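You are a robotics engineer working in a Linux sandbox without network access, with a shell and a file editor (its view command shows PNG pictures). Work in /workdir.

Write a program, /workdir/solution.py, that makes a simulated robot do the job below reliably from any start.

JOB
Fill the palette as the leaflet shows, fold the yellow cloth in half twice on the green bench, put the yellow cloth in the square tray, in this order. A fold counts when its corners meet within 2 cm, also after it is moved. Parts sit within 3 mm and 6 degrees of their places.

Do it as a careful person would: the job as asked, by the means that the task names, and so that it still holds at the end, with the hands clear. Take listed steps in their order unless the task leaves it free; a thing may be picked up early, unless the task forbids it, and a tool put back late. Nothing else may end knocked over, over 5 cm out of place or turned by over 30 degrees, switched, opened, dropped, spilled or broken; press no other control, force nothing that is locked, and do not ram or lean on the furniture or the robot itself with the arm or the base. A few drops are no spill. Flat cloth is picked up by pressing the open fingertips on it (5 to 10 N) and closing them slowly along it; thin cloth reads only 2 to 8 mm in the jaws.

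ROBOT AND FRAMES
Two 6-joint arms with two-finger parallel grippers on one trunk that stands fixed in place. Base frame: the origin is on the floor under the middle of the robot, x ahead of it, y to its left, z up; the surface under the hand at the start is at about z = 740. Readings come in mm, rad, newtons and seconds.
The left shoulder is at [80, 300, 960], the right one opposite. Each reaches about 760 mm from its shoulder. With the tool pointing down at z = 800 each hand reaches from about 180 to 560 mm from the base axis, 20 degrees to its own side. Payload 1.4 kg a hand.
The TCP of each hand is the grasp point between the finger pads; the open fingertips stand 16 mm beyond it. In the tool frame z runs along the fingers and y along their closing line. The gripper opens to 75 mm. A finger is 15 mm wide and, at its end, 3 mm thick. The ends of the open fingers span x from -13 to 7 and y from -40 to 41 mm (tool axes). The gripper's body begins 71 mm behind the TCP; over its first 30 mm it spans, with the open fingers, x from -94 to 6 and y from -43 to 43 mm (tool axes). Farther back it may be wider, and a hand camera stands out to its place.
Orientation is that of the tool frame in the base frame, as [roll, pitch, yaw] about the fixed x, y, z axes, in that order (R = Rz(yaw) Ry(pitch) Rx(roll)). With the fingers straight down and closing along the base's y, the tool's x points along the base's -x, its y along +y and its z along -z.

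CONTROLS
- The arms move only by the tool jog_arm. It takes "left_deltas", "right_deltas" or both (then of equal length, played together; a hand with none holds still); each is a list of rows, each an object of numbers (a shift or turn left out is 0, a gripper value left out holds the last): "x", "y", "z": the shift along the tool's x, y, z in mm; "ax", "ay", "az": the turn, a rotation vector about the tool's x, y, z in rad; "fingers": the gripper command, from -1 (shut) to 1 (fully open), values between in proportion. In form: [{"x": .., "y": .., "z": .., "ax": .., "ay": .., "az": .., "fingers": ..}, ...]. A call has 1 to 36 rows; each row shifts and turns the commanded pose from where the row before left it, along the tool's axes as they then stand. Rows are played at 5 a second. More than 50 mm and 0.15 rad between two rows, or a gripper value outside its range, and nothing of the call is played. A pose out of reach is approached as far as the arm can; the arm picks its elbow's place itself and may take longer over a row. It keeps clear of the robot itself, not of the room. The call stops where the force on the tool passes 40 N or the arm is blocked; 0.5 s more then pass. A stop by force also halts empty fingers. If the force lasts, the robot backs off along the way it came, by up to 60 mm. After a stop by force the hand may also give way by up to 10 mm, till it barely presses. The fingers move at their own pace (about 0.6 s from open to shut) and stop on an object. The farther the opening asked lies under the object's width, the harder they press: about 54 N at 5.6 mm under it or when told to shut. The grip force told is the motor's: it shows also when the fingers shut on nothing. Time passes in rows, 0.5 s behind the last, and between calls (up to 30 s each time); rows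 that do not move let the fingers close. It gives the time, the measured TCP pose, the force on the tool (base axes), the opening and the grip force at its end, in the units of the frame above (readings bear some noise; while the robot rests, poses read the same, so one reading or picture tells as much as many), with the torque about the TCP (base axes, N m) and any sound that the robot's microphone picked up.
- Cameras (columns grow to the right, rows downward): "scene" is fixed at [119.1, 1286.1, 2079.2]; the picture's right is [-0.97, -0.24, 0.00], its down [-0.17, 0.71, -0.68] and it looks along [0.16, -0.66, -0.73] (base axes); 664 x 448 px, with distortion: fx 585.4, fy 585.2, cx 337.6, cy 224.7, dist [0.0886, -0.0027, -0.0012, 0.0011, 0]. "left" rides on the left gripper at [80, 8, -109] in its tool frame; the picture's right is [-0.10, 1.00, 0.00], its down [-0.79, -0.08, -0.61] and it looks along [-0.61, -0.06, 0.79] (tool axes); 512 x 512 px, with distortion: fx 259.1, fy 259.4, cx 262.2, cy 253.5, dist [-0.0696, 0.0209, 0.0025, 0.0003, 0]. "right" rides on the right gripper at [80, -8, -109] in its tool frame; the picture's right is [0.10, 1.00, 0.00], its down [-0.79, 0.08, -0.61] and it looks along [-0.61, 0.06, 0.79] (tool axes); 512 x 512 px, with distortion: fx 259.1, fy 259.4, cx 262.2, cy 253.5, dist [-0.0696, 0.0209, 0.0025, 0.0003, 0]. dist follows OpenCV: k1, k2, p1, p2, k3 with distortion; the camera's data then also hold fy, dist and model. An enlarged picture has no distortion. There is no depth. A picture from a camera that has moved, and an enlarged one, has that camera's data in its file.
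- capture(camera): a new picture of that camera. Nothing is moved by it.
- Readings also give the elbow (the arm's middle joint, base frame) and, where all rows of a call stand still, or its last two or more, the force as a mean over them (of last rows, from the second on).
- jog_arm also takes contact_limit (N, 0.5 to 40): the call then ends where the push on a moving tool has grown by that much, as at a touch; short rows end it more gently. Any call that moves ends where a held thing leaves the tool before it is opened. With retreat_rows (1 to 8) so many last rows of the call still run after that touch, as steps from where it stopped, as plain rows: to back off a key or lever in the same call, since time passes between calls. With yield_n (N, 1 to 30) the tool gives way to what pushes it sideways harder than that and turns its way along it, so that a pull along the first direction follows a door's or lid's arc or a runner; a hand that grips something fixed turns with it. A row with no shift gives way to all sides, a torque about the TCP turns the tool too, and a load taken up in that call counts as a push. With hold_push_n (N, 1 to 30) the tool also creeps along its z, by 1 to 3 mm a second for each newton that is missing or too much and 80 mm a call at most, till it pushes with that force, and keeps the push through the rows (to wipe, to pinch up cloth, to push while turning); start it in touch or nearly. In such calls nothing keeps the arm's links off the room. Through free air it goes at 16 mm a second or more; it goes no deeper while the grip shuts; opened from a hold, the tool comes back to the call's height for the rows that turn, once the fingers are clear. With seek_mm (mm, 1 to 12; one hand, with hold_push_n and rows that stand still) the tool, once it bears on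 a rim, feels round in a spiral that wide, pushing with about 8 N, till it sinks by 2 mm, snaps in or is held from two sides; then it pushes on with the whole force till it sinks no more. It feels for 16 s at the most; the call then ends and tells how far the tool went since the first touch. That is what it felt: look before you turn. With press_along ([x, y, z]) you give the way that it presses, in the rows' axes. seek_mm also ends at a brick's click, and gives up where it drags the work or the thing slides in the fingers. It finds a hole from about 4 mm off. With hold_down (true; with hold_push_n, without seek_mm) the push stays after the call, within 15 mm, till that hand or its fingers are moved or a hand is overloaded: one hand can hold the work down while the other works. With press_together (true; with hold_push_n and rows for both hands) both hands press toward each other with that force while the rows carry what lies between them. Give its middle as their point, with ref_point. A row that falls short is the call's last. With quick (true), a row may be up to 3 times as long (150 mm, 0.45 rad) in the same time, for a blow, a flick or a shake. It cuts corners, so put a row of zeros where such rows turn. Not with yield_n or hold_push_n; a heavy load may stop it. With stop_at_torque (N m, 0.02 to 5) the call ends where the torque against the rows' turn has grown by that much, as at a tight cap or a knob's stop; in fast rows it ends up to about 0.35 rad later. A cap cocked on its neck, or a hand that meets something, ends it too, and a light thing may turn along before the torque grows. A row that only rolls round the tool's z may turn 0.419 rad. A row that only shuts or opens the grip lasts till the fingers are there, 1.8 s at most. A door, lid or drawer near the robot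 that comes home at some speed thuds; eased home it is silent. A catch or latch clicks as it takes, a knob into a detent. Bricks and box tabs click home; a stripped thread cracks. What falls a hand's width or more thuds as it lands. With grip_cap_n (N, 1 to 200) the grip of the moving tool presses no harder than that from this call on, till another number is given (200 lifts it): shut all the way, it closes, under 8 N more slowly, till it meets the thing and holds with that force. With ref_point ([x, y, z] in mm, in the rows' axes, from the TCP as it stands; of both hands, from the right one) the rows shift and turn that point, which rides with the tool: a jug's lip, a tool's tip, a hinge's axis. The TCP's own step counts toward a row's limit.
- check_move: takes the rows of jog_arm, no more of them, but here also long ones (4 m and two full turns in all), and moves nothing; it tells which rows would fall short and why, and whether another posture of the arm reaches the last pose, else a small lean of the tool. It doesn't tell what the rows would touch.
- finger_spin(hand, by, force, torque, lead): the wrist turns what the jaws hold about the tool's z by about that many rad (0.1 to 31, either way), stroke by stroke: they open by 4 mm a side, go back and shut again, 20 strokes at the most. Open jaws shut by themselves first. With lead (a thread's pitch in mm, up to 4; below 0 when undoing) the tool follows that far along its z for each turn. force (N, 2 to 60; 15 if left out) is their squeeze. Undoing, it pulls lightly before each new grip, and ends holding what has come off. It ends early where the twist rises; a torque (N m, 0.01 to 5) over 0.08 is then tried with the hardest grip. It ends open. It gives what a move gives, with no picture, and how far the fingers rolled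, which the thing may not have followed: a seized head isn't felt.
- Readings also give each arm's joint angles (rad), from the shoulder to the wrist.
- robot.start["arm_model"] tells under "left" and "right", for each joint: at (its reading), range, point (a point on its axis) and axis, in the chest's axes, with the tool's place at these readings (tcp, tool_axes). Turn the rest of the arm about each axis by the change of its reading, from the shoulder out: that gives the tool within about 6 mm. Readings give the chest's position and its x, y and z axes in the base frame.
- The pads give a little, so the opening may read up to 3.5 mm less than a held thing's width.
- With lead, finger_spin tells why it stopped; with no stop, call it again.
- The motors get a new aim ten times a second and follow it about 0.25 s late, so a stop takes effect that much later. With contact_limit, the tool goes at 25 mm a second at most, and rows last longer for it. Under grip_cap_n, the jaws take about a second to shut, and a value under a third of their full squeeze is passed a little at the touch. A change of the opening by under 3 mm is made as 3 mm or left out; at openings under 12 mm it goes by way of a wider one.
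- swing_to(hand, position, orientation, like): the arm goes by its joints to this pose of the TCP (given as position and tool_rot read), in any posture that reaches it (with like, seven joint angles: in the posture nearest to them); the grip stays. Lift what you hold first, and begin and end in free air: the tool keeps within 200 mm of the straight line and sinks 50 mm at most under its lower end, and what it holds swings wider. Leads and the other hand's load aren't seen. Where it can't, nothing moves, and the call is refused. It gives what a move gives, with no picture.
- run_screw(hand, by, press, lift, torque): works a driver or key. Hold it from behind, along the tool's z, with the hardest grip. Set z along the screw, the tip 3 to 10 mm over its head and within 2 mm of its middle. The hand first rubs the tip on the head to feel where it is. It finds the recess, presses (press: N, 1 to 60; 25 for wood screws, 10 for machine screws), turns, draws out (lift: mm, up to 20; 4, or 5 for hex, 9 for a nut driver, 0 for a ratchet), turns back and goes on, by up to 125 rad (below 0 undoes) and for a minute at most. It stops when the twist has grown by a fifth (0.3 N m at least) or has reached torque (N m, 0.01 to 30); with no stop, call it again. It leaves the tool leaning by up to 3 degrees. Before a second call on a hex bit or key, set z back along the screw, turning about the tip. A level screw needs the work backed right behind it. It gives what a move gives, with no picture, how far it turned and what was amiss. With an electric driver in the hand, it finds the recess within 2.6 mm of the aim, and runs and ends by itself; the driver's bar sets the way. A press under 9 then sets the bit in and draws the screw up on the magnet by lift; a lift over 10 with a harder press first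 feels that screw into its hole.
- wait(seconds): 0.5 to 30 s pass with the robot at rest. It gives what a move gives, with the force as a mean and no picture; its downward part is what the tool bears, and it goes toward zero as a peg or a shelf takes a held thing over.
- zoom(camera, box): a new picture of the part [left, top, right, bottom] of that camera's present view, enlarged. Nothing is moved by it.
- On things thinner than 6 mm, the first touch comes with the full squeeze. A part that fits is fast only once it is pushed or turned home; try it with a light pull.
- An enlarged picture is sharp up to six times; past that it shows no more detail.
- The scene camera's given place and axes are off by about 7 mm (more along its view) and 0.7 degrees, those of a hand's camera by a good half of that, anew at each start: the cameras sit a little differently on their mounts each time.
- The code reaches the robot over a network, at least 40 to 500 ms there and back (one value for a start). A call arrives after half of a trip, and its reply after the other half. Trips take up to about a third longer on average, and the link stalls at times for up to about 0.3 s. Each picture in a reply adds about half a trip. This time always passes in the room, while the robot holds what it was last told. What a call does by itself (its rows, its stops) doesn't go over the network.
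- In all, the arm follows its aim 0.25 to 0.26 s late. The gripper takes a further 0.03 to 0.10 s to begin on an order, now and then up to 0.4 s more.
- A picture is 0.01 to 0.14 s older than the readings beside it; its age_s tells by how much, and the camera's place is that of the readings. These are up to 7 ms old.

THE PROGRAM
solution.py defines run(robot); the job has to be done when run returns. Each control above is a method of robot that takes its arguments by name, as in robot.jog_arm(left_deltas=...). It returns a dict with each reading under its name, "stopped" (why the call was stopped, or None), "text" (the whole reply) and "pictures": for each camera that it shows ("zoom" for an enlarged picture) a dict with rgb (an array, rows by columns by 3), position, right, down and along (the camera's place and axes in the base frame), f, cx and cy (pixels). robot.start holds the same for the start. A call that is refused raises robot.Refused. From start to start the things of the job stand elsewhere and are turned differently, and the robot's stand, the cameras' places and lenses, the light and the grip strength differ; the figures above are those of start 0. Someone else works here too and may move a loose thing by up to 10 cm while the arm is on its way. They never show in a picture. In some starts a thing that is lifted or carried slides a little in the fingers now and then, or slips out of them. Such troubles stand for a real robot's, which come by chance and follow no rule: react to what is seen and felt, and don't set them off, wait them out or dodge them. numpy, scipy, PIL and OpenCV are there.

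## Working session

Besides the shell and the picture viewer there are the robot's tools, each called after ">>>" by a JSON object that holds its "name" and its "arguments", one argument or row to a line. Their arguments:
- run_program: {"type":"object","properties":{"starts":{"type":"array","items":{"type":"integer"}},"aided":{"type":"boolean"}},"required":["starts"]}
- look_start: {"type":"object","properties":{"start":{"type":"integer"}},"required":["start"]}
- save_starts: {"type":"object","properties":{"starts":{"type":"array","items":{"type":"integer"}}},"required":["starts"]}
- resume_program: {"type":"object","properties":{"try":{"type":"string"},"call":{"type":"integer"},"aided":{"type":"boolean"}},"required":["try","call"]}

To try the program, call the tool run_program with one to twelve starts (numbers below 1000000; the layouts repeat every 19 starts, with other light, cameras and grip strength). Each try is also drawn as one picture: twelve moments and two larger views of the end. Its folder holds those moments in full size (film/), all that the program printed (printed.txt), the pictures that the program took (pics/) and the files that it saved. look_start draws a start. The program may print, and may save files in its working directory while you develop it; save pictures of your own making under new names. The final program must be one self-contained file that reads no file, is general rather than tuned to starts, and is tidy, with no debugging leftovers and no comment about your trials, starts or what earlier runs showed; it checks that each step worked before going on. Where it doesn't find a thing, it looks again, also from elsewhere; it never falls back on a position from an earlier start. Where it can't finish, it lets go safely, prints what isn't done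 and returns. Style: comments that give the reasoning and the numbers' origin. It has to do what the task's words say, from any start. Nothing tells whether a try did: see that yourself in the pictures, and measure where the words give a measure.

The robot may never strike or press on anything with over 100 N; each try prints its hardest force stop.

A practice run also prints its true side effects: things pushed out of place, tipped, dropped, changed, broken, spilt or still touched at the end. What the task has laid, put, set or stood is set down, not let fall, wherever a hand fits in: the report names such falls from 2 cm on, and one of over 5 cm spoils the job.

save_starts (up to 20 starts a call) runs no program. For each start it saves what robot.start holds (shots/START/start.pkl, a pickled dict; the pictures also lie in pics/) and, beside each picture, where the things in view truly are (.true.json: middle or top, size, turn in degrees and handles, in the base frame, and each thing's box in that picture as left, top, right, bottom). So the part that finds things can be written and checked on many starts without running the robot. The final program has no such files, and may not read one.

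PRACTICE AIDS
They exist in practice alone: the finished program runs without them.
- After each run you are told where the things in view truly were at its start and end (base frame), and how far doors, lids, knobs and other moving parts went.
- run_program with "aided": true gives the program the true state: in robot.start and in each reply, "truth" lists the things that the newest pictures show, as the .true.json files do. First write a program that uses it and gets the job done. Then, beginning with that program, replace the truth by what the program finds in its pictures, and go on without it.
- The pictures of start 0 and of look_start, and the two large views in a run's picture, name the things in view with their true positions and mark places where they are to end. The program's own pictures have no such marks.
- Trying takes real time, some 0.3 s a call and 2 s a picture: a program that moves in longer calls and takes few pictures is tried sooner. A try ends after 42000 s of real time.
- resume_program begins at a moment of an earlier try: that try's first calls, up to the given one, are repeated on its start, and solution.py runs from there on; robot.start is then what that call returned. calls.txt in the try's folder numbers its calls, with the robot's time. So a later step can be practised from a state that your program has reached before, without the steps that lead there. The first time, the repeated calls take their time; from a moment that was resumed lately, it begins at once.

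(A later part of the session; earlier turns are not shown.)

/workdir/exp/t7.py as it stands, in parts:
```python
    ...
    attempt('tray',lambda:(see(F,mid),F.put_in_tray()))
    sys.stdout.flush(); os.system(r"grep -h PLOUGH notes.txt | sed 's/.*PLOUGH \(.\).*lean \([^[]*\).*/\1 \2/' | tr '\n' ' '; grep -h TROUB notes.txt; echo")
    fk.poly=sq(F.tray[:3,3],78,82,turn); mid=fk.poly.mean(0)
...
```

```bash
cd /workdir; cat src/60_clothsee.py; cat exp/dev.py; cat exp/cl.py; cat mk.sh
```

```text
# ------------------------------------------------------------------ seeing the cloth

SIDE = 308.0           # of the square cloth, measured on pictures of it spread out
CLOTH_TOP = BENCH + 1.5


class Tip:
    """A point of the cloth's outline in one picture, as it would lie if it were flat on the bench."""

    def __init__(self, view, one, other):
        """`one` and `other` are the outline's points on its two sides, from the tip outward."""
        lines = []
        for side in (one[3:], other[3:]):
            middle = side.mean(0)
            along = np.linalg.svd(side - middle)[2][0]
            lines.append((middle, along * np.sign(along @ (side[-1] - side[0]))))
        (a, self.first), (b, self.second) = lines
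        meet = a + self.first * np.linalg.lstsq(np.column_stack([self.first, -self.second]), b - a, rcond=None)[0][0]
        self.blunt = norm(meet - one[0])
        self.bent = max(np.std(np.cross(side - middle, along)[:, 2]) for side, (middle, along) in zip((one[3:], other[3:]), lines))
        self.point = meet if self.blunt < 3 else one[0]
        self.inward = unit(self.first + self.second)
        self.angle = np.arccos(np.clip(self.first @ self.second, -1, 1))
        self.view = view
        # A real corner that lies flat is square, straight to 0.25 mm and sharp to 1.5 mm; the end of a fold is rounder.
        self.doubt = (abs(self.angle - np.pi / 2) / (35 * DEG) + max(0, self.bent - 0.25) / 0.5 + max(0, self.blunt - 1.5) / 1.5)


def tips_in(view, reach=22):
    """The pointed parts of the cloth's outline, each judged by `reach` mm on both sides."""
    yellow = cv2.morphologyEx(materials(view)[2].astype(np.uint8), cv2.MORPH_OPEN, np.ones((2, 2), np.uint8))
    clear = cv2.erode(view.clear_of_hand().astype(np.uint8), np.ones((5, 5), np.uint8), borderValue=0)
    tips = []
    for contour in cv2.findContours(yellow, cv2.RETR_EXTERNAL, cv2.CHAIN_APPROX_NONE)[0]:
        if cv2.contourArea(contour) < 1000:
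            continue
        pixels = ndimage.gaussian_filter1d(contour[:, 0].astype(float), 1.0, axis=0, mode="wrap")
        points = view.on_plane(pixels, CLOTH_TOP)
        run = np.r_[0, np.cumsum(norm(np.diff(points, axis=0)))]
        steps = np.arange(0, run[-1], 1.0)
        free = np.interp(steps, run, sample(clear, pixels)) > 0.99
        points = np.column_stack([np.interp(steps, run, column) for column in points.T])
        sense = np.sign(np.cross(points, np.roll(points, -1, axis=0))[:, 2].sum())
        turn = 0
        for span in (reach // 3, reach):
            back, ahead = points - np.roll(points, span, axis=0), np.roll(points, -span, axis=0) - points
            turn = turn + sense * np.arctan2(np.cross(back, ahead)[:, 2], (back * ahead).sum(1)) / 2
        peaks = (turn == ndimage.maximum_filter1d(turn, reach, mode="wrap")) & (turn > 45 * DEG)
        for index in np.flatnonzero(peaks & ndimage.minimum_filter1d(free, reach + 1, mode="wrap")):
            sides = [(index + way * np.arange(reach)) % len(points) for way in (-1, 1)]
            tips.append(Tip(view, *(points[side[free[side]]] for side in sides)))
    return tips


def crossing(sightings):
    """Where the rays (view, point on the bench) meet, and by how much they miss that place."""
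    across = [np.eye(3) - np.outer(ray, ray) for ray in (unit(point - view.pose[:3, 3]) for view, point in sightings)]
    points = [point for _, point in sightings]
    lowest = 0.003 * np.outer(UP, UP)  # a lone ray ends on the bench
    meet = np.linalg.solve(sum(across) + lowest, sum(A @ point for A, point in zip(across, points)) + lowest @ points[0])
    return meet, max(norm(A @ (meet - point)) for A, point in zip(across, points))


class Corner:
    """Where the rays to some tips meet, and how doubtful it is that a real corner lies flat there."""

    def __init__(self, tips):
        self.point, self.miss = crossing([(tip.view, tip.point) for tip in tips])
        self.height = self.point[2] - CLOTH_TOP
        self.inward = unit(sum(tip.inward for tip in tips))
        lone = len({tip.view.arm for tip in tips}) == 1
        self.doubt = np.median([tip.doubt for tip in tips]) + max(0, self.height - 6) / 15 + 0.7 * lone
        self.point[2] = BENCH


class End:
    """A place to take the cloth by: a `flat` corner, or else something pointed. Its merit tells how likely a corner is in it."""

    def __init__(self, point, inward, merit, flat=False, height=0.0):
        self.point, self.inward, self.merit, self.flat, self.height = point, inward, merit, flat, max(height, 0)


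class Cloth:
    """The cloth as pictures from several places show it."""

    grid = Grid((100, -600), (800, 600), 2.0)

    def __init__(self, views):
        grid = self.grid
        yellow, other = np.zeros((2,) + grid.shape)
        for view in views:
            mask = ndimage.binary_fill_holes(materials(view)[2])
            yellow += view.from_above(mask, grid, CLOTH_TOP)
            other += view.from_above(view.clear_of_hand(4) & ~mask, grid, CLOTH_TOP)
        self.mask = ndimage.binary_fill_holes(largest_part(ndimage.binary_opening(yellow > other + 0.4, iterations=2)))
        self.points = grid.points(BENCH)[self.mask]
        self.area = len(self.points) * grid.cell ** 2
        if self.area < 4000:
            raise Disturbed("the cloth is nowhere to be seen")
        self.middle = self.points.mean(0)
        self.whole = (yellow + other)[ndimage.binary_dilation(self.mask, iterations=2)].min() > 0.3
        to_cloth = depth_inside(~self.mask, grid.cell)
        tips = sorted((tip for view in views for tip in tips_in(view) if grid.sample(to_cloth, tip.point[None])[0] < 25), key=lambda tip: tip.doubt)
        self.corners = []
        while tips:
            same = [tips.pop(0)]
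            for tip in sorted(tips, key=lambda tip: norm(tip.point - same[0].point)):
                joined = Corner(same + [tip])
                if all(tip.view is not each.view for each in same) and tip.inward @ same[0].inward > 0.6 and joined.miss < 5 and -12 < joined.height < 50:
                    same.append(tip)
                    tips.remove(tip)
            if all(norm(Corner(same).point - corner.point) > 12 for corner in self.corners):
                self.corners.append(Corner(same))

    def frame(self):
        """The corners of the smallest rectangle round the cloth: near right, far right, far left, near left."""
        box = np.array([at_height(xy, BENCH) for xy in cv2.boxPoints(cv2.minAreaRect(self.points[:, :2].astype(np.float32)))])
        return np.array(sorted(box, key=lambda corner: heading(corner - box.mean(0))))

    def lies_as(self, length, width):
        """Whether the outline fills a rectangle of about that size; the round of a fold adds some millimetres."""
        frame = self.frame()
        sides = np.sort(norm(frame[:2] - frame[1:3]))
        return np.abs(sides - [width + 5, length + 5]).max() < 25 and self.area > 0.8 * sides.prod()

    def corner_near(self, point, within):
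        return min((corner for corner in self.corners if norm(corner.point - point) < within), key=lambda corner: corner.doubt, default=None)

    def ends(self):
        """Flat corners, the narrow lobes that the corners of a heap roll up into, and what else is pointed."""
        grid, places, ends = self.grid, self.grid.points(BENCH), []
        # A disc of 30 mm radius that is moved about in the outline gets within 13 mm of a square corner.
        core = depth_inside(self.mask, grid.cell) > 30
        beyond = (depth_inside(~core, grid.cell) - 30) * self.mask
        labels, count = ndimage.label(beyond > 4)
        for cell in ndimage.maximum_position(beyond, labels, range(1, count + 1)):
            if beyond[cell] > 15 and core.any():
                point = places[cell]
                last = places[(labels == labels[cell]) & (beyond > beyond[cell] - 15)].mean(0)
                inward = unit(min(places[core], key=lambda place: norm(place - last)) - last)
                ends.append(End(last + inward * ((point - last) @ inward), inward, min(beyond[cell], 45) / 30))
        for corner in self.corners:
            wedge = corner.point + 55 * np.array([level(heading(corner.inward) + turn) for turn in (-0.5, 0, 0.5)])
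            flat = corner.doubt < 2 and grid.sample(self.mask, wedge).min() > 0.5
            merit = np.interp(corner.doubt, [0.6, 2, 6], [1.5, 0.6, 0.2]) if flat else np.interp(corner.doubt, [2, 6], [0.5, 0.2])
            rivals = [end for end in ends if norm(end.point - corner.point) < 35]
            if all(end.merit < merit for end in rivals):
                ends = [end for end in ends if end not in rivals] + [End(corner.point, corner.inward, merit, flat, corner.height)]
        return ends


def see_cloth(rig, middle):
    """Both hands look down on the cloth, on its near part and on its far part."""
    draw_back(rig)
    for _ in range(3):
        views = []
        for x in np.clip(middle[0] + np.array([-105, 10]), [255, 300], [400, 470]):
            places = {arm: np.array([x, np.clip(middle[1], -130, 130) + arm.side * 150, 1000]) for arm in rig.arms}
            rig.move_both({arm: [leaning(arm, place, 0.0)] for arm, place in places.items()}, opening=JAW)
            views += [rig.look(arm, middle, 470) for arm in rig.arms]
        cloth = Cloth(views)
        if cloth.whole and norm(cloth.middle - middle) < 110:
            break
        middle = cloth.middle
    return cloth


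def yellow_near(view, point, reach):
    """The places level with a point, and within a reach of it, at which a picture shows the nearest piece of cloth."""
    grid, z = Grid(point - reach, point + reach, 0.6), max(point[2], CLOTH_TOP)
    places = grid.points(z)
    distance = norm(places - point)
    yellow = ndimage.binary_opening(view.from_above(materials(view)[2], grid, z) > 0.5, iterations=2) & (distance < reach)
    labels, _ = ndimage.label(yellow)
    return places[yellow & (labels == labels.flat[np.where(yellow, distance, np.inf).argmin()])]


def outermost(view, point, outward, reach, band=np.inf):
    """The cloth's last point along a direction, near a point and within a band about the line through it; or None."""
    places = yellow_near(view, point, reach)
    places = places[abs((places - point) @ np.cross(UP, outward)) < band]
    if len(places) < 50:
        return None
    along = places @ outward
    last = places[along > along.max() - 0.7].mean(0)
    return last if norm(last - point) < reach - 4 else None


def rims_in(view, yellow):
    """Mask of the thin lines and sharp steps in the cloth; stains and shadows are softer or shorter."""
    bright = view.colour[..., :2].sum(2)
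    bright = bright / np.sqrt(blur(bright, 6) + 20)  # grain grows with the root of the brightness
    x, y = np.mgrid[-9:10, -9:10]
    fine, soft = np.zeros((2,) + bright.shape)
    for angle in np.arange(12) * np.pi / 12:
        for lines, width in ((fine, 1.2), (soft, 3.0)):
            across, along = (x * np.cos(angle) + y * np.sin(angle)) / width, (y * np.cos(angle) - x * np.sin(angle)) / 3.5
            bell = np.exp(-(across ** 2 + along ** 2) / 2)
            kernel = bell * (across ** 2 - (bell * across ** 2).sum() / bell.sum()) / bell.sum()
            np.maximum(lines, abs(cv2.filter2D(bright, -1, kernel)), out=lines)
    labels, _ = ndimage.label(fine > 2 * np.median(fine[yellow]) + 0.3 * ndimage.maximum_filter(soft, 5), np.ones((3, 3)))
    lengths = np.array([0] + [np.hypot(*[part.stop - part.start for part in box]) for box in ndimage.find_objects(labels)])
    return (lengths > 26)[labels]


def stacked_corners(view, corner, outward):
    """The corners that a close picture shows where several ought to meet, the top one first; None if no flat one lies on top.

    The top corner is the tip of the outermost wedge of cloth that no rim crosses. The others show in the outline.
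    """
    tint = blur(view.colour[..., 0] - view.colour[..., 2], 0.8)  # the cloth tints the shadow beside it, but only faintly
    yellow = materials(view)[2] & (tint > 0.3 * ndimage.maximum_filter(tint, 9)) & (tint > 0.17 * ndimage.maximum_filter(tint, 45))
    yellow = ndimage.binary_fill_holes(largest_part(ndimage.binary_opening(yellow, iterations=2)))
    if not yellow.any():
        return None
    grid, z = Grid(corner - 100, corner + 100, 0.5), CLOTH_TOP + 4
    places = grid.points(z)
    cloth, hidden = view.from_above(yellow, grid, z) > 0.5, view.from_above(view.clear_of_hand(4), grid, z) < 0.5
    smooth = cloth & (view.from_above(rims_in(view, yellow), grid, z) < 0.3)
    wedge = np.zeros((281, 281), np.float32)
    cv2.fillConvexPoly(wedge, np.int32([140.5 - cells * level(heading(outward) + turn)[:2] for cells, turn in ((0, 0), (124, -0.42), (124, 0.42))]), 1)
    fits = smooth & (cv2.filter2D((~smooth & ~hidden).astype(np.float32), -1, wedge) < 2.5)
    if not fits.any():
        return None
    columns, rows = max(cv2.findContours(cloth.astype(np.uint8), cv2.RETR_EXTERNAL, cv2.CHAIN_APPROX_NONE)[0], key=len)[:, 0].T
    outline, share = places[rows, columns], blur(cloth, 5)[rows, columns]
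    seen = ~ndimage.binary_dilation(hidden, iterations=8)[rows, columns] & (norm(outline - corner) < 55)
    if not seen.any():
        return None
    # Cloth fills half of the ring round a point of a straight edge, a quarter of that round a corner.
    sharp = seen & (share == ndimage.minimum_filter1d(share, 25, mode="wrap")) & (share < 0.36)
    top, last = (points[(points @ outward).argmax()] for points in (places[fits], outline[seen]))
    return np.vstack([top + outward * 1.5, last, outline[sharp]])


# ---- dev helpers
import pickle,time,os,traceback
np.set_printoptions(precision=1,suppress=True,linewidth=200)
LOG=[]; TAG=['']; TRUTH={}; LIMIT=[900,3,3000]; TROUBLES=[0]; T0=time.time()
class Spy:
    def __init__(s,robot): s.r=robot; s.start=robot.start; s.Refused=robot.Refused; s.time=robot.start.get('time',0); s.note(robot.start); s.last=robot.start
    def note(s,r):
        for t in r.get('truth') or []:
            if 'centre' in t: TRUTH[t['name']]=t
        s.time=r.get('time',s.time); s.last=r
        if 'time' in r: s.reading=r
    def __getattr__(s,n):
        f=getattr(s.r,n)
        def g(**k):
            s.calls=s.__dict__.get('calls',0)+1
            if s.time-s.start.get('time',0)>LIMIT[0] or time.time()-T0>LIMIT[2]: raise KeyboardInterrupt('watchdog time')
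            if TROUBLES[0]>LIMIT[1]: raise KeyboardInterrupt('watchdog troubles')
            r=f(**k); s.note(r)
            if 'time' in r and 'yellow cloth' in TRUTH: print(s.calls,TAG[0],r['time'],r['left_position'],r['right_position'],r['left_gripper_width'],r['right_gripper_width'],r['left_ft_force'][2],r['right_ft_force'][2],TRUTH['yellow cloth']['own_corners'],file=open('trace.txt','a'))
            odd=[x for x in r if len(x)>22 and 'joint' not in x and 'times' not in x]
            if odd or r.get('stopped'): note('  call',s.calls,n,r.get('stopped'),[(x,r[x]) for x in odd])
            return r
        return g
_look=Rig.look
def look(self,arm,*a):
    v=_look(self,arm,*a)
    LOG.append(dict(cam=arm.name,tag=TAG[0],pic=dict(rgb=v.rgb,f=v.focal[0],fy=v.focal[1],cx=v.centre[0],cy=v.centre[1],dist=v.dist),read=v.read,width=v.width,errors=arm.errors.copy(),given=arm.given_mount,wb=arm.white_balance,
        truth={k:dict(t) for k,t in TRUTH.items()},time=self.robot.time,call=self.robot.__dict__.get('calls',0),poses={a.name:a.pose for a in self.arms},widths={a.name:a.width for a in self.arms}))
    v.index=len(LOG)-1
    return v
Rig.look=look
class Jpg:
    def __init__(s,a): s.b=cv2.imencode('.jpg',np.ascontiguousarray(a),[cv2.IMWRITE_JPEG_QUALITY,93,cv2.IMWRITE_JPEG_SAMPLING_FACTOR,cv2.IMWRITE_JPEG_SAMPLING_FACTOR_444])[1]
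    def __reduce__(s): return cv2.imdecode,(s.b,1)
def save(**k): pickle.dump([dict(l,pic=dict(l['pic'],rgb=Jpg(l['pic']['rgb']))) for l in LOG],open('log.pkl','wb')); pickle.dump(k,open('state.pkl','wb'))
def true_pose(name):
    t=TRUTH[name]; return pose(t['centre'],rot_z(t['yaw']*DEG))
START=int(os.path.basename(os.getcwd()).split('start')[-1].split('_')[0]) if 'start' in os.path.basename(os.getcwd()) else -1
def setup(robot,fresh=False):
    "rig with the calibration cached for this start"
    robot=Spy(robot); f=f'/workdir/cal/{START}.pkl'
    if os.path.exists(f) and not fresh:
        c=pickle.load(open(f,'rb'))
        if 'left' not in robot.start.get('pictures',{}) or 'right' not in robot.start['pictures']:
            robot.start=dict(robot.wait(seconds=.5)); robot.start['pictures']={n:dict(p,rgb=np.zeros((512,512,3),'u1')) for n,p in c['pics'].items()}
        rig=Rig(robot)
        for a in rig.arms: a.given_mount=c[a.name]['given']; a.set_errors(c[a.name]['errors']); a.white_balance=c[a.name]['wb']
        return rig,c['pal']
    rig=Rig(robot); TAG[0]='cal'; pal=calibrate(rig)
    pics={n:{k:v for k,v in robot.start['pictures'][n].items() if k!='rgb'} for n in ('left','right')}
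    c={a.name:dict(given=a.given_mount,errors=a.errors,wb=a.white_balance) for a in rig.arms}|dict(pal=pal,pics=pics)
    pickle.dump(c,open('cal.pkl','wb'))
    try: pickle.dump(c,open(f,'wb'))
    except Exception as e: print('cannot cache',e)
    return rig,pal
def scene(rig,box=None,tag=None):
    p=(rig.robot.capture(camera='scene')['pictures']['scene'] if box is None else rig.robot.zoom(camera='scene',box=box)['pictures']['zoom'])
    LOG.append(dict(cam='scene',tag=tag or TAG[0],pic=p,truth={k:dict(t) for k,t in TRUTH.items()},time=rig.robot.time,call=rig.robot.calls))
def scene_at(rig,p,size=500,tag=None):
    c=rig.robot.start['pictures'].get('scene') or pickle.load(open(f'/workdir/shots/{START}/start.pkl','rb'))['pictures']['scene']
    q=apply(inverse(camera_pose(c)),p); u=q[:2]/q[2]*c['f']+[c['cx'],c['cy']]; h=size/2/q[2]*c['f']
    u=np.clip(u,h,[664-h,448-h]); scene(rig,[int(u[0]-h),int(u[1]-h),int(u[0]+h),int(u[1]+h)],tag)
def own(): return np.array(TRUTH['yellow cloth']['own_corners'])
def run(robot):
    t0=time.time(); rig=None
    try:
        rig,pal=setup(robot); main(rig,pal)
    except (Exception,KeyboardInterrupt) as e:
        tb=traceback.extract_tb(e.__traceback__); print('EXC',repr(e)[:150],[(f.name,f.lineno) for f in tb][1:])
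    finally:
        save(**STATE); print('real',round(time.time()-t0),rig and rig.robot.time)
STATE={}
def note(*a):
    TROUBLES[0]+=str(a[0]).startswith('TROUBLE'); print(*a,file=open('notes.txt','a'))
def pan_errs(pans):
    o=[]
    for p in pans:
        tn=min([k for k in TRUTH if 'paint' in k],key=lambda k:norm(p.middle-TRUTH[k]['centre'])); u=TRUTH[tn]
        o.append(f"{p.hue}/{tn.split()[0]} {p.middle-u['centre']} {np.arccos(p.pose[2,2])/DEG:.0f}/{u['tilt']} {p.shade:.2f}")
    return o
def report(tag):
    C=own(); t=TRUTH['yellow cloth']; D=sorted(norm(C[i]-C[j]) for i in range(4) for j in range(i))
    note(tag,C.astype(int).tolist(),'d',np.round(D).astype(int),t['lies_open'],t['top_z'])
    return D
def DEV_PANS(points):
    return np.any([norm(points[...,:2]-t['centre'][:2])<18 for k,t in TRUTH.items() if 'paint' in k],axis=0)
def see(F,mid):
    F.cloth=c=see_cloth(F.rig,mid); f=c.frame(); report('SEEN')
    note('  area %.2f'%(c.area/SIDE**2),c.whole,norm(f-np.roll(f,1,0)),'call',F.rig.robot.calls,'log',len(LOG),'t',F.rig.robot.time)
    for k in c.corners: note('    ',k.point[:2],'h %.0f doubt %.1f true %.0f'%(k.height,k.doubt,norm(own()[:,:2]-k.point[:2]).min()))
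    return c
import json
RNG=np.random.default_rng(START+1000*int(os.path.basename(os.getcwd())[:3]) if START>=0 else 0)
def DEV_PINCH(layers,corner):
    o,w=[[(-6,42),(8,32),(8,44)],[(-10,46),(8,40)],None,[(-12,62),(8,50)]][layers-1][RNG.integers(3 if layers==1 else 2)]
    return o,w,float(RNG.choice([5,9]))
def DEV_TRIAL(arm,corner,point,inward,**k):
    C=own(); s=np.sign(arm.pose[:3,1]@inward) or 1; H=apply(inverse(arm.pose),C)*[1,s,1]; H=H[np.argsort(norm(H))][:k['layers']]
    k=dict(k,tag=TAG[0],arm=arm.name[0],x=point[0],y=point[1],doubt=corner.doubt,w1=arm.width,log=len(LOG)-1)
    k={a:(round(float(b),1) if not isinstance(b,str) else b) for a,b in k.items()}; k['held']=H.round().astype(int).tolist()
    print(json.dumps(k),file=open('trials.txt','a')); note('  pinch',k['arm'],k['outer'],k['open'],k['force'],'w',k['w0'],k['w1'],k['held'])
class TrueCorner:
    def __init__(s,p,mid): s.point=at_height(p,BENCH); s.inward=unit(at_height(mid-p,0)); s.height=0; s.doubt=0
def true_flat():
    C=own(); S=norm(C-np.roll(C,1,0)); m=C.mean(0)
    if S.min()<275 or TRUTH['yellow cloth']['lies_open']<0.92 or C[:,2].max()>756: return None
    C=sorted(C,key=lambda c:heading(c-m))
    return [TrueCorner(c,m) for c in C] if abs(heading(C[1]-C[0]))<0.3 else None
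#!/bin/sh
# dev build: sources + dev helpers + experiment
cd /workdir; cat src/[1-8]*.py exp/dev.py exp/cl.py "$@" > solution.py; python3 exp/names.py solution.py
```

```bash
cd /workdir; sed -n 215,319p src/45_fill.py; sed -n 185,246p src/30_calib.py; ls runs 2>/dev/null | tail -3; ls; cat exp/showtray.py
```

```text
        """The joints' friction leaves 1 mm of error, more than a well's play. So the pan goes in corner
        first, 2.5 mm clear of the walls, slides against them and is set straight there."""
        rig, arm = self.rig, self.arm

        def tool(corner, slope, outward, height):
            pivot = at_height(corner * PAN[:2] / 2, -PAN[2])
            turn = rot(slope * np.array([-corner[1], corner[0], 0]))
            return goal @ pose(pivot + at_height(corner * outward, height), turn) @ pose(-pivot) @ inverse(self.held)

        for attempt in range(4):
            self.travel(shifted(goal, UP * (WELL_DEPTH + 13)) @ inverse(self.held))
            T = self.sight(arm.pose @ self.held, span=60)
            if T is None:
                raise Disturbed("the pan doesn't show in the fingers")
            self.held, goal = inverse(arm.pose) @ T, nearest_twin(self.sight_seat(colour, T), goal)
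            leant = {tuple(corner): tool(corner, SLOPE, 2, 0) for corner in CORNERS}
            corners = [corner for corner, T in leant.items() if hand_is_clear(arm, T, BENCH, 0.0, arm.width)] or leant
            corner = np.array(sorted(corners, key=lambda corner: -arm.slack(leant[corner]))[attempt % len(corners)])
            start = tool(corner, SLOPE, -2.5, WELL_DEPTH + 3)
            rig.move(arm, start, step=10)
            rig.settle({arm: start}, 0.9, 2)
            stages = [(SLOPE, -2.5, WELL_DEPTH - 4), (SLOPE, 2, WELL_DEPTH - 4.5), (SLOPE / 2, 2, WELL_DEPTH - 5.5), (0, 1.5, 0), (0, 0, -2.5)]
            rig.play({arm: [tool(corner, *stage) for stage in stages]}, step=2.5, loaded=True)
            # Fingertips that hold the pan low meet the palette first; the pan then drops the rest.
            short = (arm.pose @ self.held)[2, 3] - goal[2, 3]
            tips = apply(arm.pose, finger_points(arm.width))[:, 2].min() - (goal[2, 3] - PAN[2] + WELL_DEPTH)
            note('  down', corner, 'held', self.held[:3, 3], apply(inverse(goal), (arm.pose @ self.held)[:3, 3]), round(tips, 1), arm.force)  #dev
            if short < 4 or (tips < 1.5 and short < 6):
                break
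        else:
            raise Disturbed("a pan doesn't go into its well")
        self.let_go(5)
        T = self.sight(goal)
        if T is None or not sits(T, self.sight_seat(colour, T)):
            raise Disturbed("a pan doesn't sit in its well")
        self.seated.append(colour)

    def recover(self):
        """Frees the hand: a pan that is still in it goes back to where it was."""
        if self.held is not None and self.arm.width > 12:
            try:
                self.set_down(self.origin)
            except Disturbed:
                pass
        self.let_go(10)

    # ---- the steps

    def shift(self, pan):
        """Sets a pan down where it is easy to reach, and turns its paint up if it can."""
        spot = self.free_spot(pan)
        if pan.upright and norm(pan.middle - spot) < 25:
            raise Disturbed("the hand can't get at a well")
        move = self.best_move(pan, lambda axis: self.resting_goals(pan, axis, spot), False)
        if move is None:
            if self.bench.grid.sample(self.bench.to_cloth, pan.middle[None])[0] < 45:
                self.uncover()
            raise Disturbed("the hand can't get at a pan")
        grip, axis, goal = move
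        note('shift', pan.hue, pan.middle, 'to', spot, 'axis', axis, 'up', round(pan.pose[2, 2], 2), round(goal[2, 2], 2), 'lean', round(np.arccos(-(pan.pose @ grip)[2, 2] * .99999) / DEG), round(np.arccos(-(goal @ grip)[2, 2] * .99999) / DEG), 'call', self.rig.robot.calls)  #dev
        self.pick(pan, grip, PAN[axis])
        self.set_down(goal)
        self.loose += pans_at(self.rig, self.bench, spot + UP * 20, self.loose)

    def advance(self):
        """Puts the next pan into its well, or does what has to be done for that."""
        colour = next(colour for colour in STEPS if colour not in self.seated)
        pans = sorted((pan for pan in self.loose if pan.hue == hue_of(colour)), key=lambda pan: -pan.shade)
        # Orange is about 1.1 times as bright as the rim beside it, brown 0.65 times.
        if colour == "orange" and len(pans) == 1 and pans[0].shade < 0.85 and "brown" not in self.seated:
            pans = []
        pans = pans or [pan for pan in self.loose if pan.hue is None]
        if not pans:
            raise Disturbed(f"the {colour} pan is missing")
        pan, goal = pans[0], seat(self.palette, colour)
        # Between the rows of wells the fingers have 26 mm, between neighbours in a row only 8.
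        seats = lambda axis: [(0.3 * (axis == 0), goal @ pose(R=rot_z(turn))) for turn in (0, np.pi)]
        move = self.best_move(pan, seats, True) if pan.upright else None
        if move is None:
            return self.shift(pan)
        grip, axis, goal = move
        TAG[0] = colour; note('place', colour, pan.middle, 'axis', axis, 'lean', round(np.arccos(-grip[2, 2] * .99999) / DEG), 't', self.rig.robot.time, 'call', self.rig.robot.calls)  #dev
        self.pick(pan, grip, PAN[axis])
        self.insert(colour, goal)

    def fill(self):
        trouble = None
        for attempt in range(7):
            try:
                if attempt:
                    self.recover()
                TAG[0] = 'stock'  #dev
                self.take_stock(self.check_palette() if self.bench else [])
                for _ in range(2 * len(STEPS)):
                    if len(self.seated) < len(STEPS):
                        self.advance()
                TAG[0] = 'check'  #dev
                self.check_palette()
                if len(self.seated) == len(STEPS):
                    return
                note('TROUBLE check', self.seated)  #dev
            except Disturbed as error:
                trouble = error
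                note('TROUBLE', error, self.rig.robot.calls, len(LOG))  #dev
        raise GiveUp(str(trouble))
        parts += [sighting_miss(view.arm, view.read, palette, seen_as) for view, seen_as in sightings]
        # Large misses count less, so that one wrong sighting can't bend the fit.
        data = np.concatenate(parts)
        return np.r_[data / (1 + (data / 3) ** 2) ** 0.25, x]

    x = least_squares(misses, np.zeros(size * len(arms) + 4), method="lm", xtol=1e-4, ftol=1e-5).x
    misses(x)
    return moved_palette(first, x[-4:] * PALETTE_SPREAD)


def parked(arm):
    """A pose out to the arm's own side, where it is in no picture's and no move's way."""
    return pose([230, arm.side * 520, 1000], hand_down(arm.side * 0.6))


def first_sighting(rig):
    """Looks down on the bench from one place after another, till the palette shows."""
    for place in ([310, 330, 1000], [380, 200, 990], [380, 460, 990], [240, 330, 1020], [330, 60, 960]):
        rig.move(rig.left, pose(place, hand_down(0)))
        view = rig.look(rig.left)
        seen_as = search_palette(view)
        if seen_as is not None:
            return view, seen_as
    raise GiveUp("the palette is nowhere to be seen")


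def balance_white(arm, sightings):
    """Takes a camera's colour cast out, with the china between the rows of wells as the known white."""
    spine = np.array([[x, 0, 0] for x in range(-90, 40, 5)], float)
    colours = np.vstack([np.column_stack([sample(view.rgb[..., c], view.pixels(apply(seen_as, spine))) for c in range(3)])
                         for view, seen_as in sightings if view.arm is arm])
    colours = colours[colours.max(1) <= max(245, np.percentile(colours.max(1), 20))]
    arm.white_balance = np.median(colours[:, 1:2] / colours, axis=0).astype(np.float32)


def calibrate(rig):
    """Learns the true poses of both hands and their cameras from pictures of the palette; gives its pose."""
    for _ in range(3):
        rig.move(rig.right, parked(rig.right))
        sightings, views, tips = [first_sighting(rig)], [], {}
        palette = adjust(rig.arms, sightings, tips)
        for arm in rig.arms:
            for T in calibration_poses(arm, palette, 7):
                rig.play({arm: [T]})
                views.append(rig.look(arm))
                seen_as = search_palette(views[-1], near=palette)
                if seen_as is not None:
                    sightings.append((views[-1], seen_as))
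                    palette = adjust(rig.arms, sightings, tips)
            tips[arm] = fingertips([view for view in views if view.arm is arm])
            rig.move(arm, parked(arm))
        # The early pictures were read with the errors unknown; now they are read again.
        sightings = [(view, fit_palette(view, palette, rough=True)) for view in views]
        sightings = [(view, seen_as) for view, seen_as in sightings if seen_as is not None]
        if min(sum(view.arm is arm for view, _ in sightings) for arm in rig.arms) >= 5:
            palette = adjust(rig.arms, sightings, tips)
            # Misses of twice the joints' play mean that the palette was moved meanwhile.
            if np.std([sighting_miss(view.arm, view.read, palette, seen_as) for view, seen_as in sightings]) < 2:
                for arm in rig.arms:
                    balance_white(arm, sightings)
                return palette
    raise GiveUp("the pictures of the palette don't agree")
053_start47
053_start6
053_start9
__pycache__
cal
dry.sh
exp
mk.sh
pics
runs
shots
solution.py
src
src_028
src_029
src_033
src_034
src_035
src_036
src_043
src_044
src_049
src_050
src_051
src_052
src_053
start0
v
import sys,pickle
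sys.path.insert(0,'/workdir/exp'); from sheet import sheet
ims=[];tags=[]
for s in sys.argv[2].split(','):
    L=pickle.load(open(f'/workdir/runs/{sys.argv[1]}_start{s}/log.pkl','rb'))
    k=[i for i,l in enumerate(L) if l['tag']=='tray' and l['cam']=='scene'][0]
    e=[i for i,l in enumerate(L) if l['tag']=='intray'][0]
    for i in [k-2,k-1,k,k+1,k+2,k+3,e+1,e+4]: ims.append(L[i]['pic']['rgb'][:,:,::-1]); tags.append(f"s{s} {i} {L[i]['cam'][0]}")
sheet(ims,8,240,tags=tags)
```

```bash
cd /workdir; for s in 19 6 9 2 10 21 25 14 28 38 44 47; do echo "== $s"; awk '/^FOLD2|^PAT2/{last=$0} /rim right/{r=1} /PLOUGH right/{p=$0} /first on/{print last; print p; on=1} on&&/first on|pitched|PLOUGH left|lifted|wall|inside|laid|TRAY|TROUBLE/{print} /^TRAY|TROUBLE/{on=0}' runs/053_start$s/notes.txt | sed 's/log [0-9]*//; s/  */ /g' | cut -c1-230; done
```

```text
== 19
PAT2 L1 [281, 200, 741] 2 [0, 4, 2] 3 [-10, 8, 7] 4 [-8, -8, 17] max 21 top 766.0 
 PLOUGH right 40 w 3.9 down [1.8 3.4 0.7] slid [14.5 30.3 0.6] lean 0.0 -0.24 [[11, 15, 0], [11, 15, -1], [13, 16, -3], [6, 16, -6]] corner [-35.8 -34.5] held [[62, 112, 36], [63, 97, 27]]
 first on L1 [292, 215, 741] 2 [0, 4, 2] 3 [-8, 9, 4] 4 [-16, -10, 8] max 22 top 776.0 
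 pitched L1 [288, 197, 741] 2 [-1, 4, 2] 3 [-11, 3, 5] 4 [-24, -27, 11] max 40 top 787.0 
 PLOUGH left 40 w 2.5 down [ 4. 3.8 10.3] slid [ 5.4 8.5 -7.2] lean 0.17 -0.34 [[4, -1, 0], [4, -1, 0], [11, 1, 1], [10, 2, 4]] corner [ 12.8 -35.8] held [[162, 100, 53], [167, 71, 39]]
 lifted L1 [300, 173, 741] 2 [1, 4, 2] 3 [-3, 4, 8] 4 [-21, -20, 13] max 34 top 812.0 
 wall L1 [311, 86, 741] 2 [0, 4, 2] 3 [-4, 5, 8] 4 [-30, -18, 9] max 38 top 818.0 
 inside L1 [299, 4, 749] 2 [-1, 2, 4] 3 [-7, 2, 14] 4 [-36, -20, 6] max 42 top 810.0 
 laid L1 [310, -21, 746] 2 [-1, 2, 2] 3 [-8, 7, 8] 4 [-39, -18, 7] max 44 top 789.0 
TRAY L1 [309, -19, 746] 2 [-1, 2, 1] 3 [-8, 6, 8] 4 [-39, -18, 4] max 43 top 773.0 
== 6
FOLD2 L1 [276, 195, 741] 2 [5, 9, 1] 3 [2, 9, 10] 4 [6, 8, 11] max 15 top 761.0 
 PLOUGH right 40 w 8.6 down [0.6 3.2 0.5] slid [ 7. 21.9 -0.3] lean 0.0 -0.2 [[4, 8, 0], [3, 7, 0], [2, 7, -1], [0, 6, 1]] corner [-33. -35.7] held [[52, 110, 26], [49, 109, 23]]
 first on L1 [281, 207, 741] 2 [4, 7, 1] 3 [0, 7, 10] 4 [2, 5, 12] max 13 top 773.0 
 pitched L1 [280, 196, 741] 2 [4, 7, 1] 3 [1, 7, 10] 4 [-14, -18, 10] max 32 top 791.0 
 PLOUGH left 40 w 3.0 down [ 2.8 1.6 10.9] slid [ 0.3 10.1 -7.8] lean 0.17 -0.3 [[4, -2, 0], [4, -1, 0], [4, -1, 0], [3, -1, -1]] corner [ 15.4 -32.8] held [[156, 102, 51], [164, 73, 48]]
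 lifted L1 [291, 176, 741] 2 [5, 6, 1] 3 [2, 7, 10] 4 [-17, -15, 9] max 31 top 810.0 
 wall L1 [315, 92, 741] 2 [6, 6, 0] 3 [3, 6, 11] 4 [-25, -15, 7] max 38 top 817.0 
 inside L1 [313, 3, 749] 2 [5, 3, 7] 3 [4, 3, 16] 4 [-27, -17, 3] max 39 top 807.0 
 laid L1 [318, -19, 746] 2 [7, 6, 1] 3 [5, 6, 12] 4 [-26, -16, 6] max 40 top 790.0 
TRAY L1 [318, -19, 746] 2 [6, 5, 1] 3 [4, 6, 12] 4 [-27, -16, 4] max 39 top 770.0 
== 9
PAT2 L1 [279, 219, 743] 2 [-7, 4, 2] 3 [-2, -3, 10] 4 [14, -6, 5] max 23 top 774.0 
 PLOUGH right 40 w 3.4 down [0.9 4.1 2.3] slid [ 4.3 23.7 0.5] lean 0.0 -0.1 [[12, 12, 1], [12, 12, 0], [11, 12, 1], [11, 12, 0]] corner [-30. -39.7] held [[41, 118, 27], [25, 115, 33]]
 first on L1 [292, 233, 744] 2 [-7, 4, 1] 3 [-2, -3, 10] 4 [13, -7, 4] max 23 top 779.0 
 pitched L1 [296, 216, 746] 2 [-6, 5, 4] 3 [-2, -13, 5] 4 [15, -16, 1] max 30 top 781.0 
 PLOUGH left 40 w 4.3 down [ 4.3 4.6 19.5] slid [ -8.3 -0.6 -15.2] lean 0.17 -0.2 [[3, 1, 2], [3, 1, 1], [13, 5, 2], [12, 1, 0]] corner [ 16.6 -33.8] held [[123, 133, 46], [105, 128, 49]]
 lifted L1 [287, 196, 746] 2 [-7, 5, 3] 3 [11, -6, 4] 4 [28, -14, 1] max 40 top 797.0 
 wall L1 [304, 114, 746] 2 [-6, 5, 3] 3 [13, -4, 4] 4 [31, -13, 0] max 41 top 808.0 
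TROUBLE the hand fell short [('attempt', 2672), ('put_in_tray', 2483), ('go', 2479), ('move_both', 310)]
== 2
PAT2 L1 [268, 233, 741] 2 [3, 10, 0] 3 [-8, 17, 8] 4 [-16, 7, 11] max 22 top 761.0 
 PLOUGH right 40 w 3.8 down [-0.1 2.1 1.1] slid [ 8.7 23.4 0.4] lean 0.0 -0.27 [[6, 8, 0], [7, 8, 0], [7, 8, 2], [7, 5, -4]] corner [-34.7 -32.2] held [[67, 120, 30], [71, 105, 30]]
 first on L1 [274, 241, 741] 2 [4, 10, 0] 3 [-7, 17, 10] 4 [-15, 4, 7] max 21 top 769.0 
TROUBLE a point is out of reach [('attempt', 2672), ('put_in_tray', 2472), ('sideways', 2327)]
PAT2 L1 [277, 205, 741] 2 [-11, -4, 0] 3 [-26, -10, 1] 4 [-7, -6, 11] max 28 top 767.0 
 PLOUGH right 40 w 3.8 down [-0.4 3.4 1.5] slid [-0.1 20.2 -0.1] lean 0.0 -0.0 [[9, 10, 0], [8, 11, 0], [9, 12, -1], [7, 7, 1]] corner [-25.1 -41.6] held [[47, 119, 38], [30, 120, 26]]
 first on L1 [287, 217, 741] 2 [-11, -3, 0] 3 [-26, -7, 0] 4 [-9, -9, 12] max 27 top 768.0 
 pitched L1 [281, 200, 741] 2 [-12, -3, 0] 3 [-26, -10, 1] 4 [-11, -23, 12] max 28 top 781.0 
 PLOUGH left 40 w 4.2 down [-3.8 4. 4.2] slid [3.9 9.1 0.3] lean 0.17 -0.1 [[2, 0, 0], [3, 0, 0], [5, 2, 1], [5, 0, 0]] corner [ 27.5 -31. ] held [[153, 99, 59], [139, 88, 45]]
 lifted L1 [293, 177, 741] 2 [-12, -2, 0] 3 [-24, -6, 2] 4 [-11, -22, 12] max 27 top 810.0 
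 wall L1 [324, 95, 741] 2 [-11, 0, 0] 3 [-24, -1, 1] 4 [-15, -17, 11] max 25 top 816.0 
 inside L1 [337, 2, 770] 2 [-9, 1, 4] 3 [-20, 0, 8] 4 [-12, -17, 11] max 24 top 808.0 
 laid L1 [343, -9, 746] 2 [-9, -1, 0] 3 [-21, -2, 2] 4 [-12, -12, 14] max 22 top 787.0 
TRAY L1 [342, -11, 746] 2 [-9, -1, 0] 3 [-21, -3, 2] 4 [-12, -12, 14] max 22 top 771.0 
== 10
== 21
PAT2 L1 [239, 219, 741] 2 [3, 5, 0] 3 [14, 11, 11] 4 [12, -4, 12] max 21 top 765.0 
 PLOUGH right 34 w 3.9 down [-1.5 1.8 0.9] slid [ 7.7 20.5 0.5] lean 0.0 -0.15 [[2, 8, 0], [3, 8, 0], [3, 8, -2], [1, 10, 0]] corner [-28.5 -29.9] held [[50, 127, 32], [52, 114, 26]]
 first on L1 [242, 228, 741] 2 [3, 5, 0] 3 [14, 11, 9] 4 [11, -1, 12] max 20 top 763.0 
TROUBLE a point is out of reach [('attempt', 2672), ('put_in_tray', 2472), ('sideways', 2327)]
== 25
== 14
FOLD2 L1 [263, 201, 741] 2 [4, 7, 0] 3 [-3, -5, 11] 4 [24, -9, 21] max 33 top 770.0 
 PLOUGH right 34 w 4.2 down [-1.8 1.8 1.1] slid [ 3. 20.7 0.3] lean 0.0 0.07 [[1, 4, 0], [2, 4, 0], [1, 4, 0], [2, 4, 0]] corner [-21.4 -35.8] held [[62, 109, 27], [35, 105, 16]]
 first on L1 [264, 206, 741] 2 [5, 8, 0] 3 [-3, -4, 11] 4 [24, -10, 21] max 34 top 770.0 
 pitched L1 [263, 188, 741] 2 [4, 7, 0] 3 [-3, -4, 14] 4 [22, -25, 21] max 42 top 776.0 
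 PLOUGH left 34 w 6.5 down [ 1.2 6.2 13.7] slid [ 2.7 4.2 -11.1] lean 0.17 -0.03 [[4, 2, 0], [5, 1, 1], [7, 6, 2], [5, 1, -1]] corner [ 24.8 -25.5] held [[172, 92, 44], [150, 69, 31]]
 lifted L1 [293, 179, 741] 2 [5, 5, 0] 3 [-1, 2, 10] 4 [15, -29, 18] max 40 top 799.0 
 wall L1 [333, 99, 741] 2 [5, 6, 0] 3 [-6, 9, 2] 4 [6, -18, 21] max 35 top 813.0 
 inside L1 [346, 21, 748] 2 [4, 5, 4] 3 [-7, 2, 20] 4 [10, -30, 17] max 38 top 804.0 
 laid L1 [357, -1, 746] 2 [4, 6, 0] 3 [-8, 7, 9] 4 [8, -28, 18] max 40 top 783.0 
TRAY L1 [356, -1, 746] 2 [4, 7, 0] 3 [-8, 7, 8] 4 [9, -27, 18] max 39 top 778.0 
== 28
PAT2 L1 [257, 220, 741] 2 [1, 5, 2] 3 [-9, -17, 0] 4 [3, -14, 16] max 24 top 761.0 
 PLOUGH right 40 w 3.5 down [-0.5 1.4 0.8] slid [ 7.6 25.3 0.4] lean 0.0 -0.12 [[11, 12, 2], [11, 13, 2], [10, 13, 1], [10, 13, 0]] corner [-29.2 -36.5] held [[58, 101, 35], [46, 108, 21]]
 first on L1 [268, 233, 744] 2 [1, 5, 3] 3 [-10, -17, 0] 4 [3, -15, 15] max 25 top 771.0 
 pitched L1 [261, 219, 744] 2 [-2, 2, 2] 3 [-11, -21, -1] 4 [1, -19, 15] max 25 top 775.0 
 PLOUGH left 40 w 3.3 down [1.2 1.8 4.6] slid [ 8. 21.8 3. ] lean 0.17 -0.22 [[-3, -1, -1], [-3, -1, -1], [-1, -1, -1], [-2, -1, 0]] corner [ 19.7 -31.4] held [[165, 55, 58], [157, 62, 40]]
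 lifted L1 [272, 193, 741] 2 [-2, 3, 2] 3 [-13, -19, 1] 4 [0, -17, 17] max 25 top 806.0 
 wall L1 [293, 108, 741] 2 [-1, 3, 2] 3 [-14, -18, 1] 4 [-7, -11, 17] max 25 top 811.0 
 inside L1 [302, 24, 753] 2 [-5, -1, 1] 3 [-16, -8, 1] 4 [-13, -20, 17] max 29 top 804.0 
 laid L1 [305, -1, 750] 2 [-4, -2, 2] 3 [-14, -9, 3] 4 [-11, -20, 22] max 32 top 782.0 
TRAY L1 [305, -1, 751] 2 [-4, -2, 2] 3 [-15, -9, 3] 4 [-12, -22, 20] max 32 top 771.0 
== 38
FOLD2 L1 [279, 198, 741] 2 [-1, 4, 1] 3 [-10, 6, 8] 4 [-10, -1, 12] max 16 top 763.0 
 PLOUGH right 40 w 3.6 down [1.5 4.3 0.8] slid [ 7.4 22.2 0.3] lean 0.0 -0.18 [[6, 8, 0], [6, 9, 0], [5, 9, -1], [5, 9, -2]] corner [-33.5 -37.3] held [[63, 108, 28], [62, 102, 24]]
 first on L1 [285, 207, 741] 2 [-1, 5, 1] 3 [-12, 7, 7] 4 [-11, 1, 9] max 16 top 773.0 
 pitched L1 [275, 183, 741] 2 [-1, 4, 1] 3 [-12, 3, 7] 4 [-11, -11, 10] max 20 top 784.0 
 PLOUGH left 40 w 4.0 down [1. 7.2 4.7] slid [-4.4 5.9 0.1] lean 0.17 -0.28 [[0, -1, 0], [0, 0, 0], [0, 0, 0], [-1, 0, 0]] corner [ 17.6 -38.1] held [[155, 86, 52], [152, 73, 47]]
 lifted L1 [263, 160, 741] 2 [-1, 5, 1] 3 [-12, 4, 7] 4 [-11, -9, 11] max 20 top 814.0 
 wall L1 [286, 70, 741] 2 [-1, 5, 1] 3 [-12, 8, 5] 4 [-13, -3, 11] max 18 top 818.0 
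 inside L1 [294, -16, 746] 2 [2, 4, 1] 3 [-11, 9, 8] 4 [-11, 4, 10] max 16 top 811.0 
 laid L1 [297, -45, 746] 2 [2, 4, 1] 3 [-12, 8, 6] 4 [-11, 4, 10] max 16 top 789.0 
TRAY L1 [297, -45, 746] 2 [1, 5, 1] 3 [-12, 9, 6] 4 [-11, 5, 10] max 16 top 782.0 
== 44
FOLD2 L1 [260, 197, 741] 2 [0, 8, 2] 3 [0, 5, 7] 4 [8, -1, 10] max 14 top 765.0 
 PLOUGH right 40 w 3.6 down [-0.4 2.5 0.6] slid [ 9.8 24.4 0.4] lean 0.0 -0.16 [[3, 9, 0], [4, 7, 0], [4, 9, -2], [-5, 4, 0]] corner [-30.9 -36.1] held [[62, 112, 32], [61, 102, 25]]
 first on L1 [263, 207, 741] 2 [1, 5, 2] 3 [1, 5, 5] 4 [-2, -8, 11] max 16 top 770.0 
 pitched L1 [260, 190, 741] 2 [0, 6, 2] 3 [0, 4, 6] 4 [-16, -26, 5] max 36 top 786.0 
 PLOUGH left 40 w 3.1 down [1.9 4.2 4. ] slid [ 6.4 14.6 0.5] lean 0.17 -0.26 [[6, 0, 0], [6, -1, 0], [9, 0, 0], [8, 0, 1]] corner [ 17.5 -34.8] held [[160, 86, 54], [170, 53, 49]]
 lifted L1 [270, 169, 741] 2 [0, 6, 2] 3 [4, 4, 7] 4 [-17, -23, 8] max 34 top 810.0 
 wall L1 [283, 80, 741] 2 [1, 6, 2] 3 [4, 5, 6] 4 [-24, -25, 4] max 41 top 816.0 
 inside L1 [284, -1, 748] 2 [0, 0, 4] 3 [1, 1, 10] 4 [-30, -30, 0] max 45 top 812.0 
 laid L1 [292, -27, 747] 2 [0, 0, 2] 3 [1, 1, 6] 4 [-31, -30, 0] max 45 top 792.0 
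TRAY L1 [292, -27, 747] 2 [0, 1, 2] 3 [1, 1, 6] 4 [-31, -29, 0] max 44 top 763.0 
PAT2 L1 [260, 194, 741] 2 [1, 5, 1] 3 [1, 7, 2] 4 [3, -14, 16] max 25 top 764.0 
 PLOUGH right 40 w 3.4 down [-1.1 1.6 0.6] slid [ 3. 19.9 0. ] lean 0.0 0.0 [[4, 9, 0], [4, 8, 0], [5, 8, 0], [3, 5, 0]] corner [-24.2 -40. ] held [[54, 123, 36], [54, 102, 18]]
 first on L1 [265, 206, 741] 2 [1, 4, 1] 3 [2, 7, 2] 4 [1, -17, 16] max 28 top 768.0 
 pitched L1 [271, 188, 741] 2 [2, 4, 1] 3 [3, 6, 2] 4 [3, -20, 16] max 30 top 781.0 
 PLOUGH left 40 w 4.7 down [ 1.4 1.6 10.9] slid [-7.2 16. -6.6] lean 0.17 0.2 [[3, 0, 0], [2, 0, 0], [2, 0, 0], [2, -1, 1]] corner [ 32.8 -29.3] held [[105, 143, 62], [114, 120, 44]]
 lifted L1 [285, 170, 741] 2 [2, 4, 1] 3 [3, 6, 2] 4 [-1, -19, 16] max 29 top 807.0 
 wall L1 [311, 83, 741] 2 [2, 3, 1] 3 [1, 6, 2] 4 [-4, -14, 12] max 23 top 814.0 
 inside L1 [326, 1, 751] 2 [2, 1, 8] 3 [-2, 0, 14] 4 [-6, -15, 12] max 20 top 808.0 
 laid L1 [333, -24, 746] 2 [0, 4, 2] 3 [-2, 6, 3] 4 [-7, -15, 16] max 25 top 789.0 
TRAY L1 [332, -23, 746] 2 [1, 3, 1] 3 [-1, 5, 3] 4 [-6, -16, 16] max 25 top 778.0 
== 47
FOLD2 L1 [271, 222, 744] 2 [3, 6, 3] 3 [-4, 0, 6] 4 [1, -6, 13] max 16 top 759.0 
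 PLOUGH right 40 w 2.3 down [-0.1 1.5 1.1] slid [ 7.3 24.3 0.4] lean 0.0 -0.13 [[4, 16, -3], [5, 16, 0], [3, 18, -1], [-12, -3, -4]] corner [-30.1 -36.2] held [[62, 122, 31], [68, 95, 22]]
 first on L1 [275, 238, 741] 2 [4, 6, 6] 3 [-5, 2, 7] 4 [-16, -24, 9] max 36 top 765.0 
 pitched L1 [274, 231, 742] 2 [3, 6, 4] 3 [-5, 1, 7] 4 [-25, -41, 3] max 55 top 782.0 
 PLOUGH left 40 w 3.1 down [2.1 1.2 3.4] slid [ 1.4 15.5 -0.2] lean 0.17 -0.23 [[-1, -1, 0], [0, -2, 0], [0, -1, -1], [-1, -2, 1]] corner [ 18.4 -31.3] held [[164, 87, 54], [175, 41, 50]]
 lifted L1 [289, 211, 743] 2 [4, 6, 4] 3 [-4, 2, 6] 4 [-33, -39, 2] max 58 top 808.0 
 wall L1 [322, 128, 742] 2 [5, 5, 4] 3 [-4, 2, 7] 4 [-52, -45, -1] max 76 top 821.0 
 inside L1 [324, 28, 771] 2 [5, 4, 8] 3 [-3, 1, 13] 4 [-52, -28, -21] max 72 top 807.0 
 laid L1 [329, 17, 751] 2 [3, 4, 2] 3 [-4, 3, 10] 4 [-53, -43, -1] max 73 top 787.0 
TRAY L1 [330, 17, 751] 2 [3, 4, 2] 3 [-5, 3, 9] 4 [-53, -42, 0] max 72 top 768.0 
```

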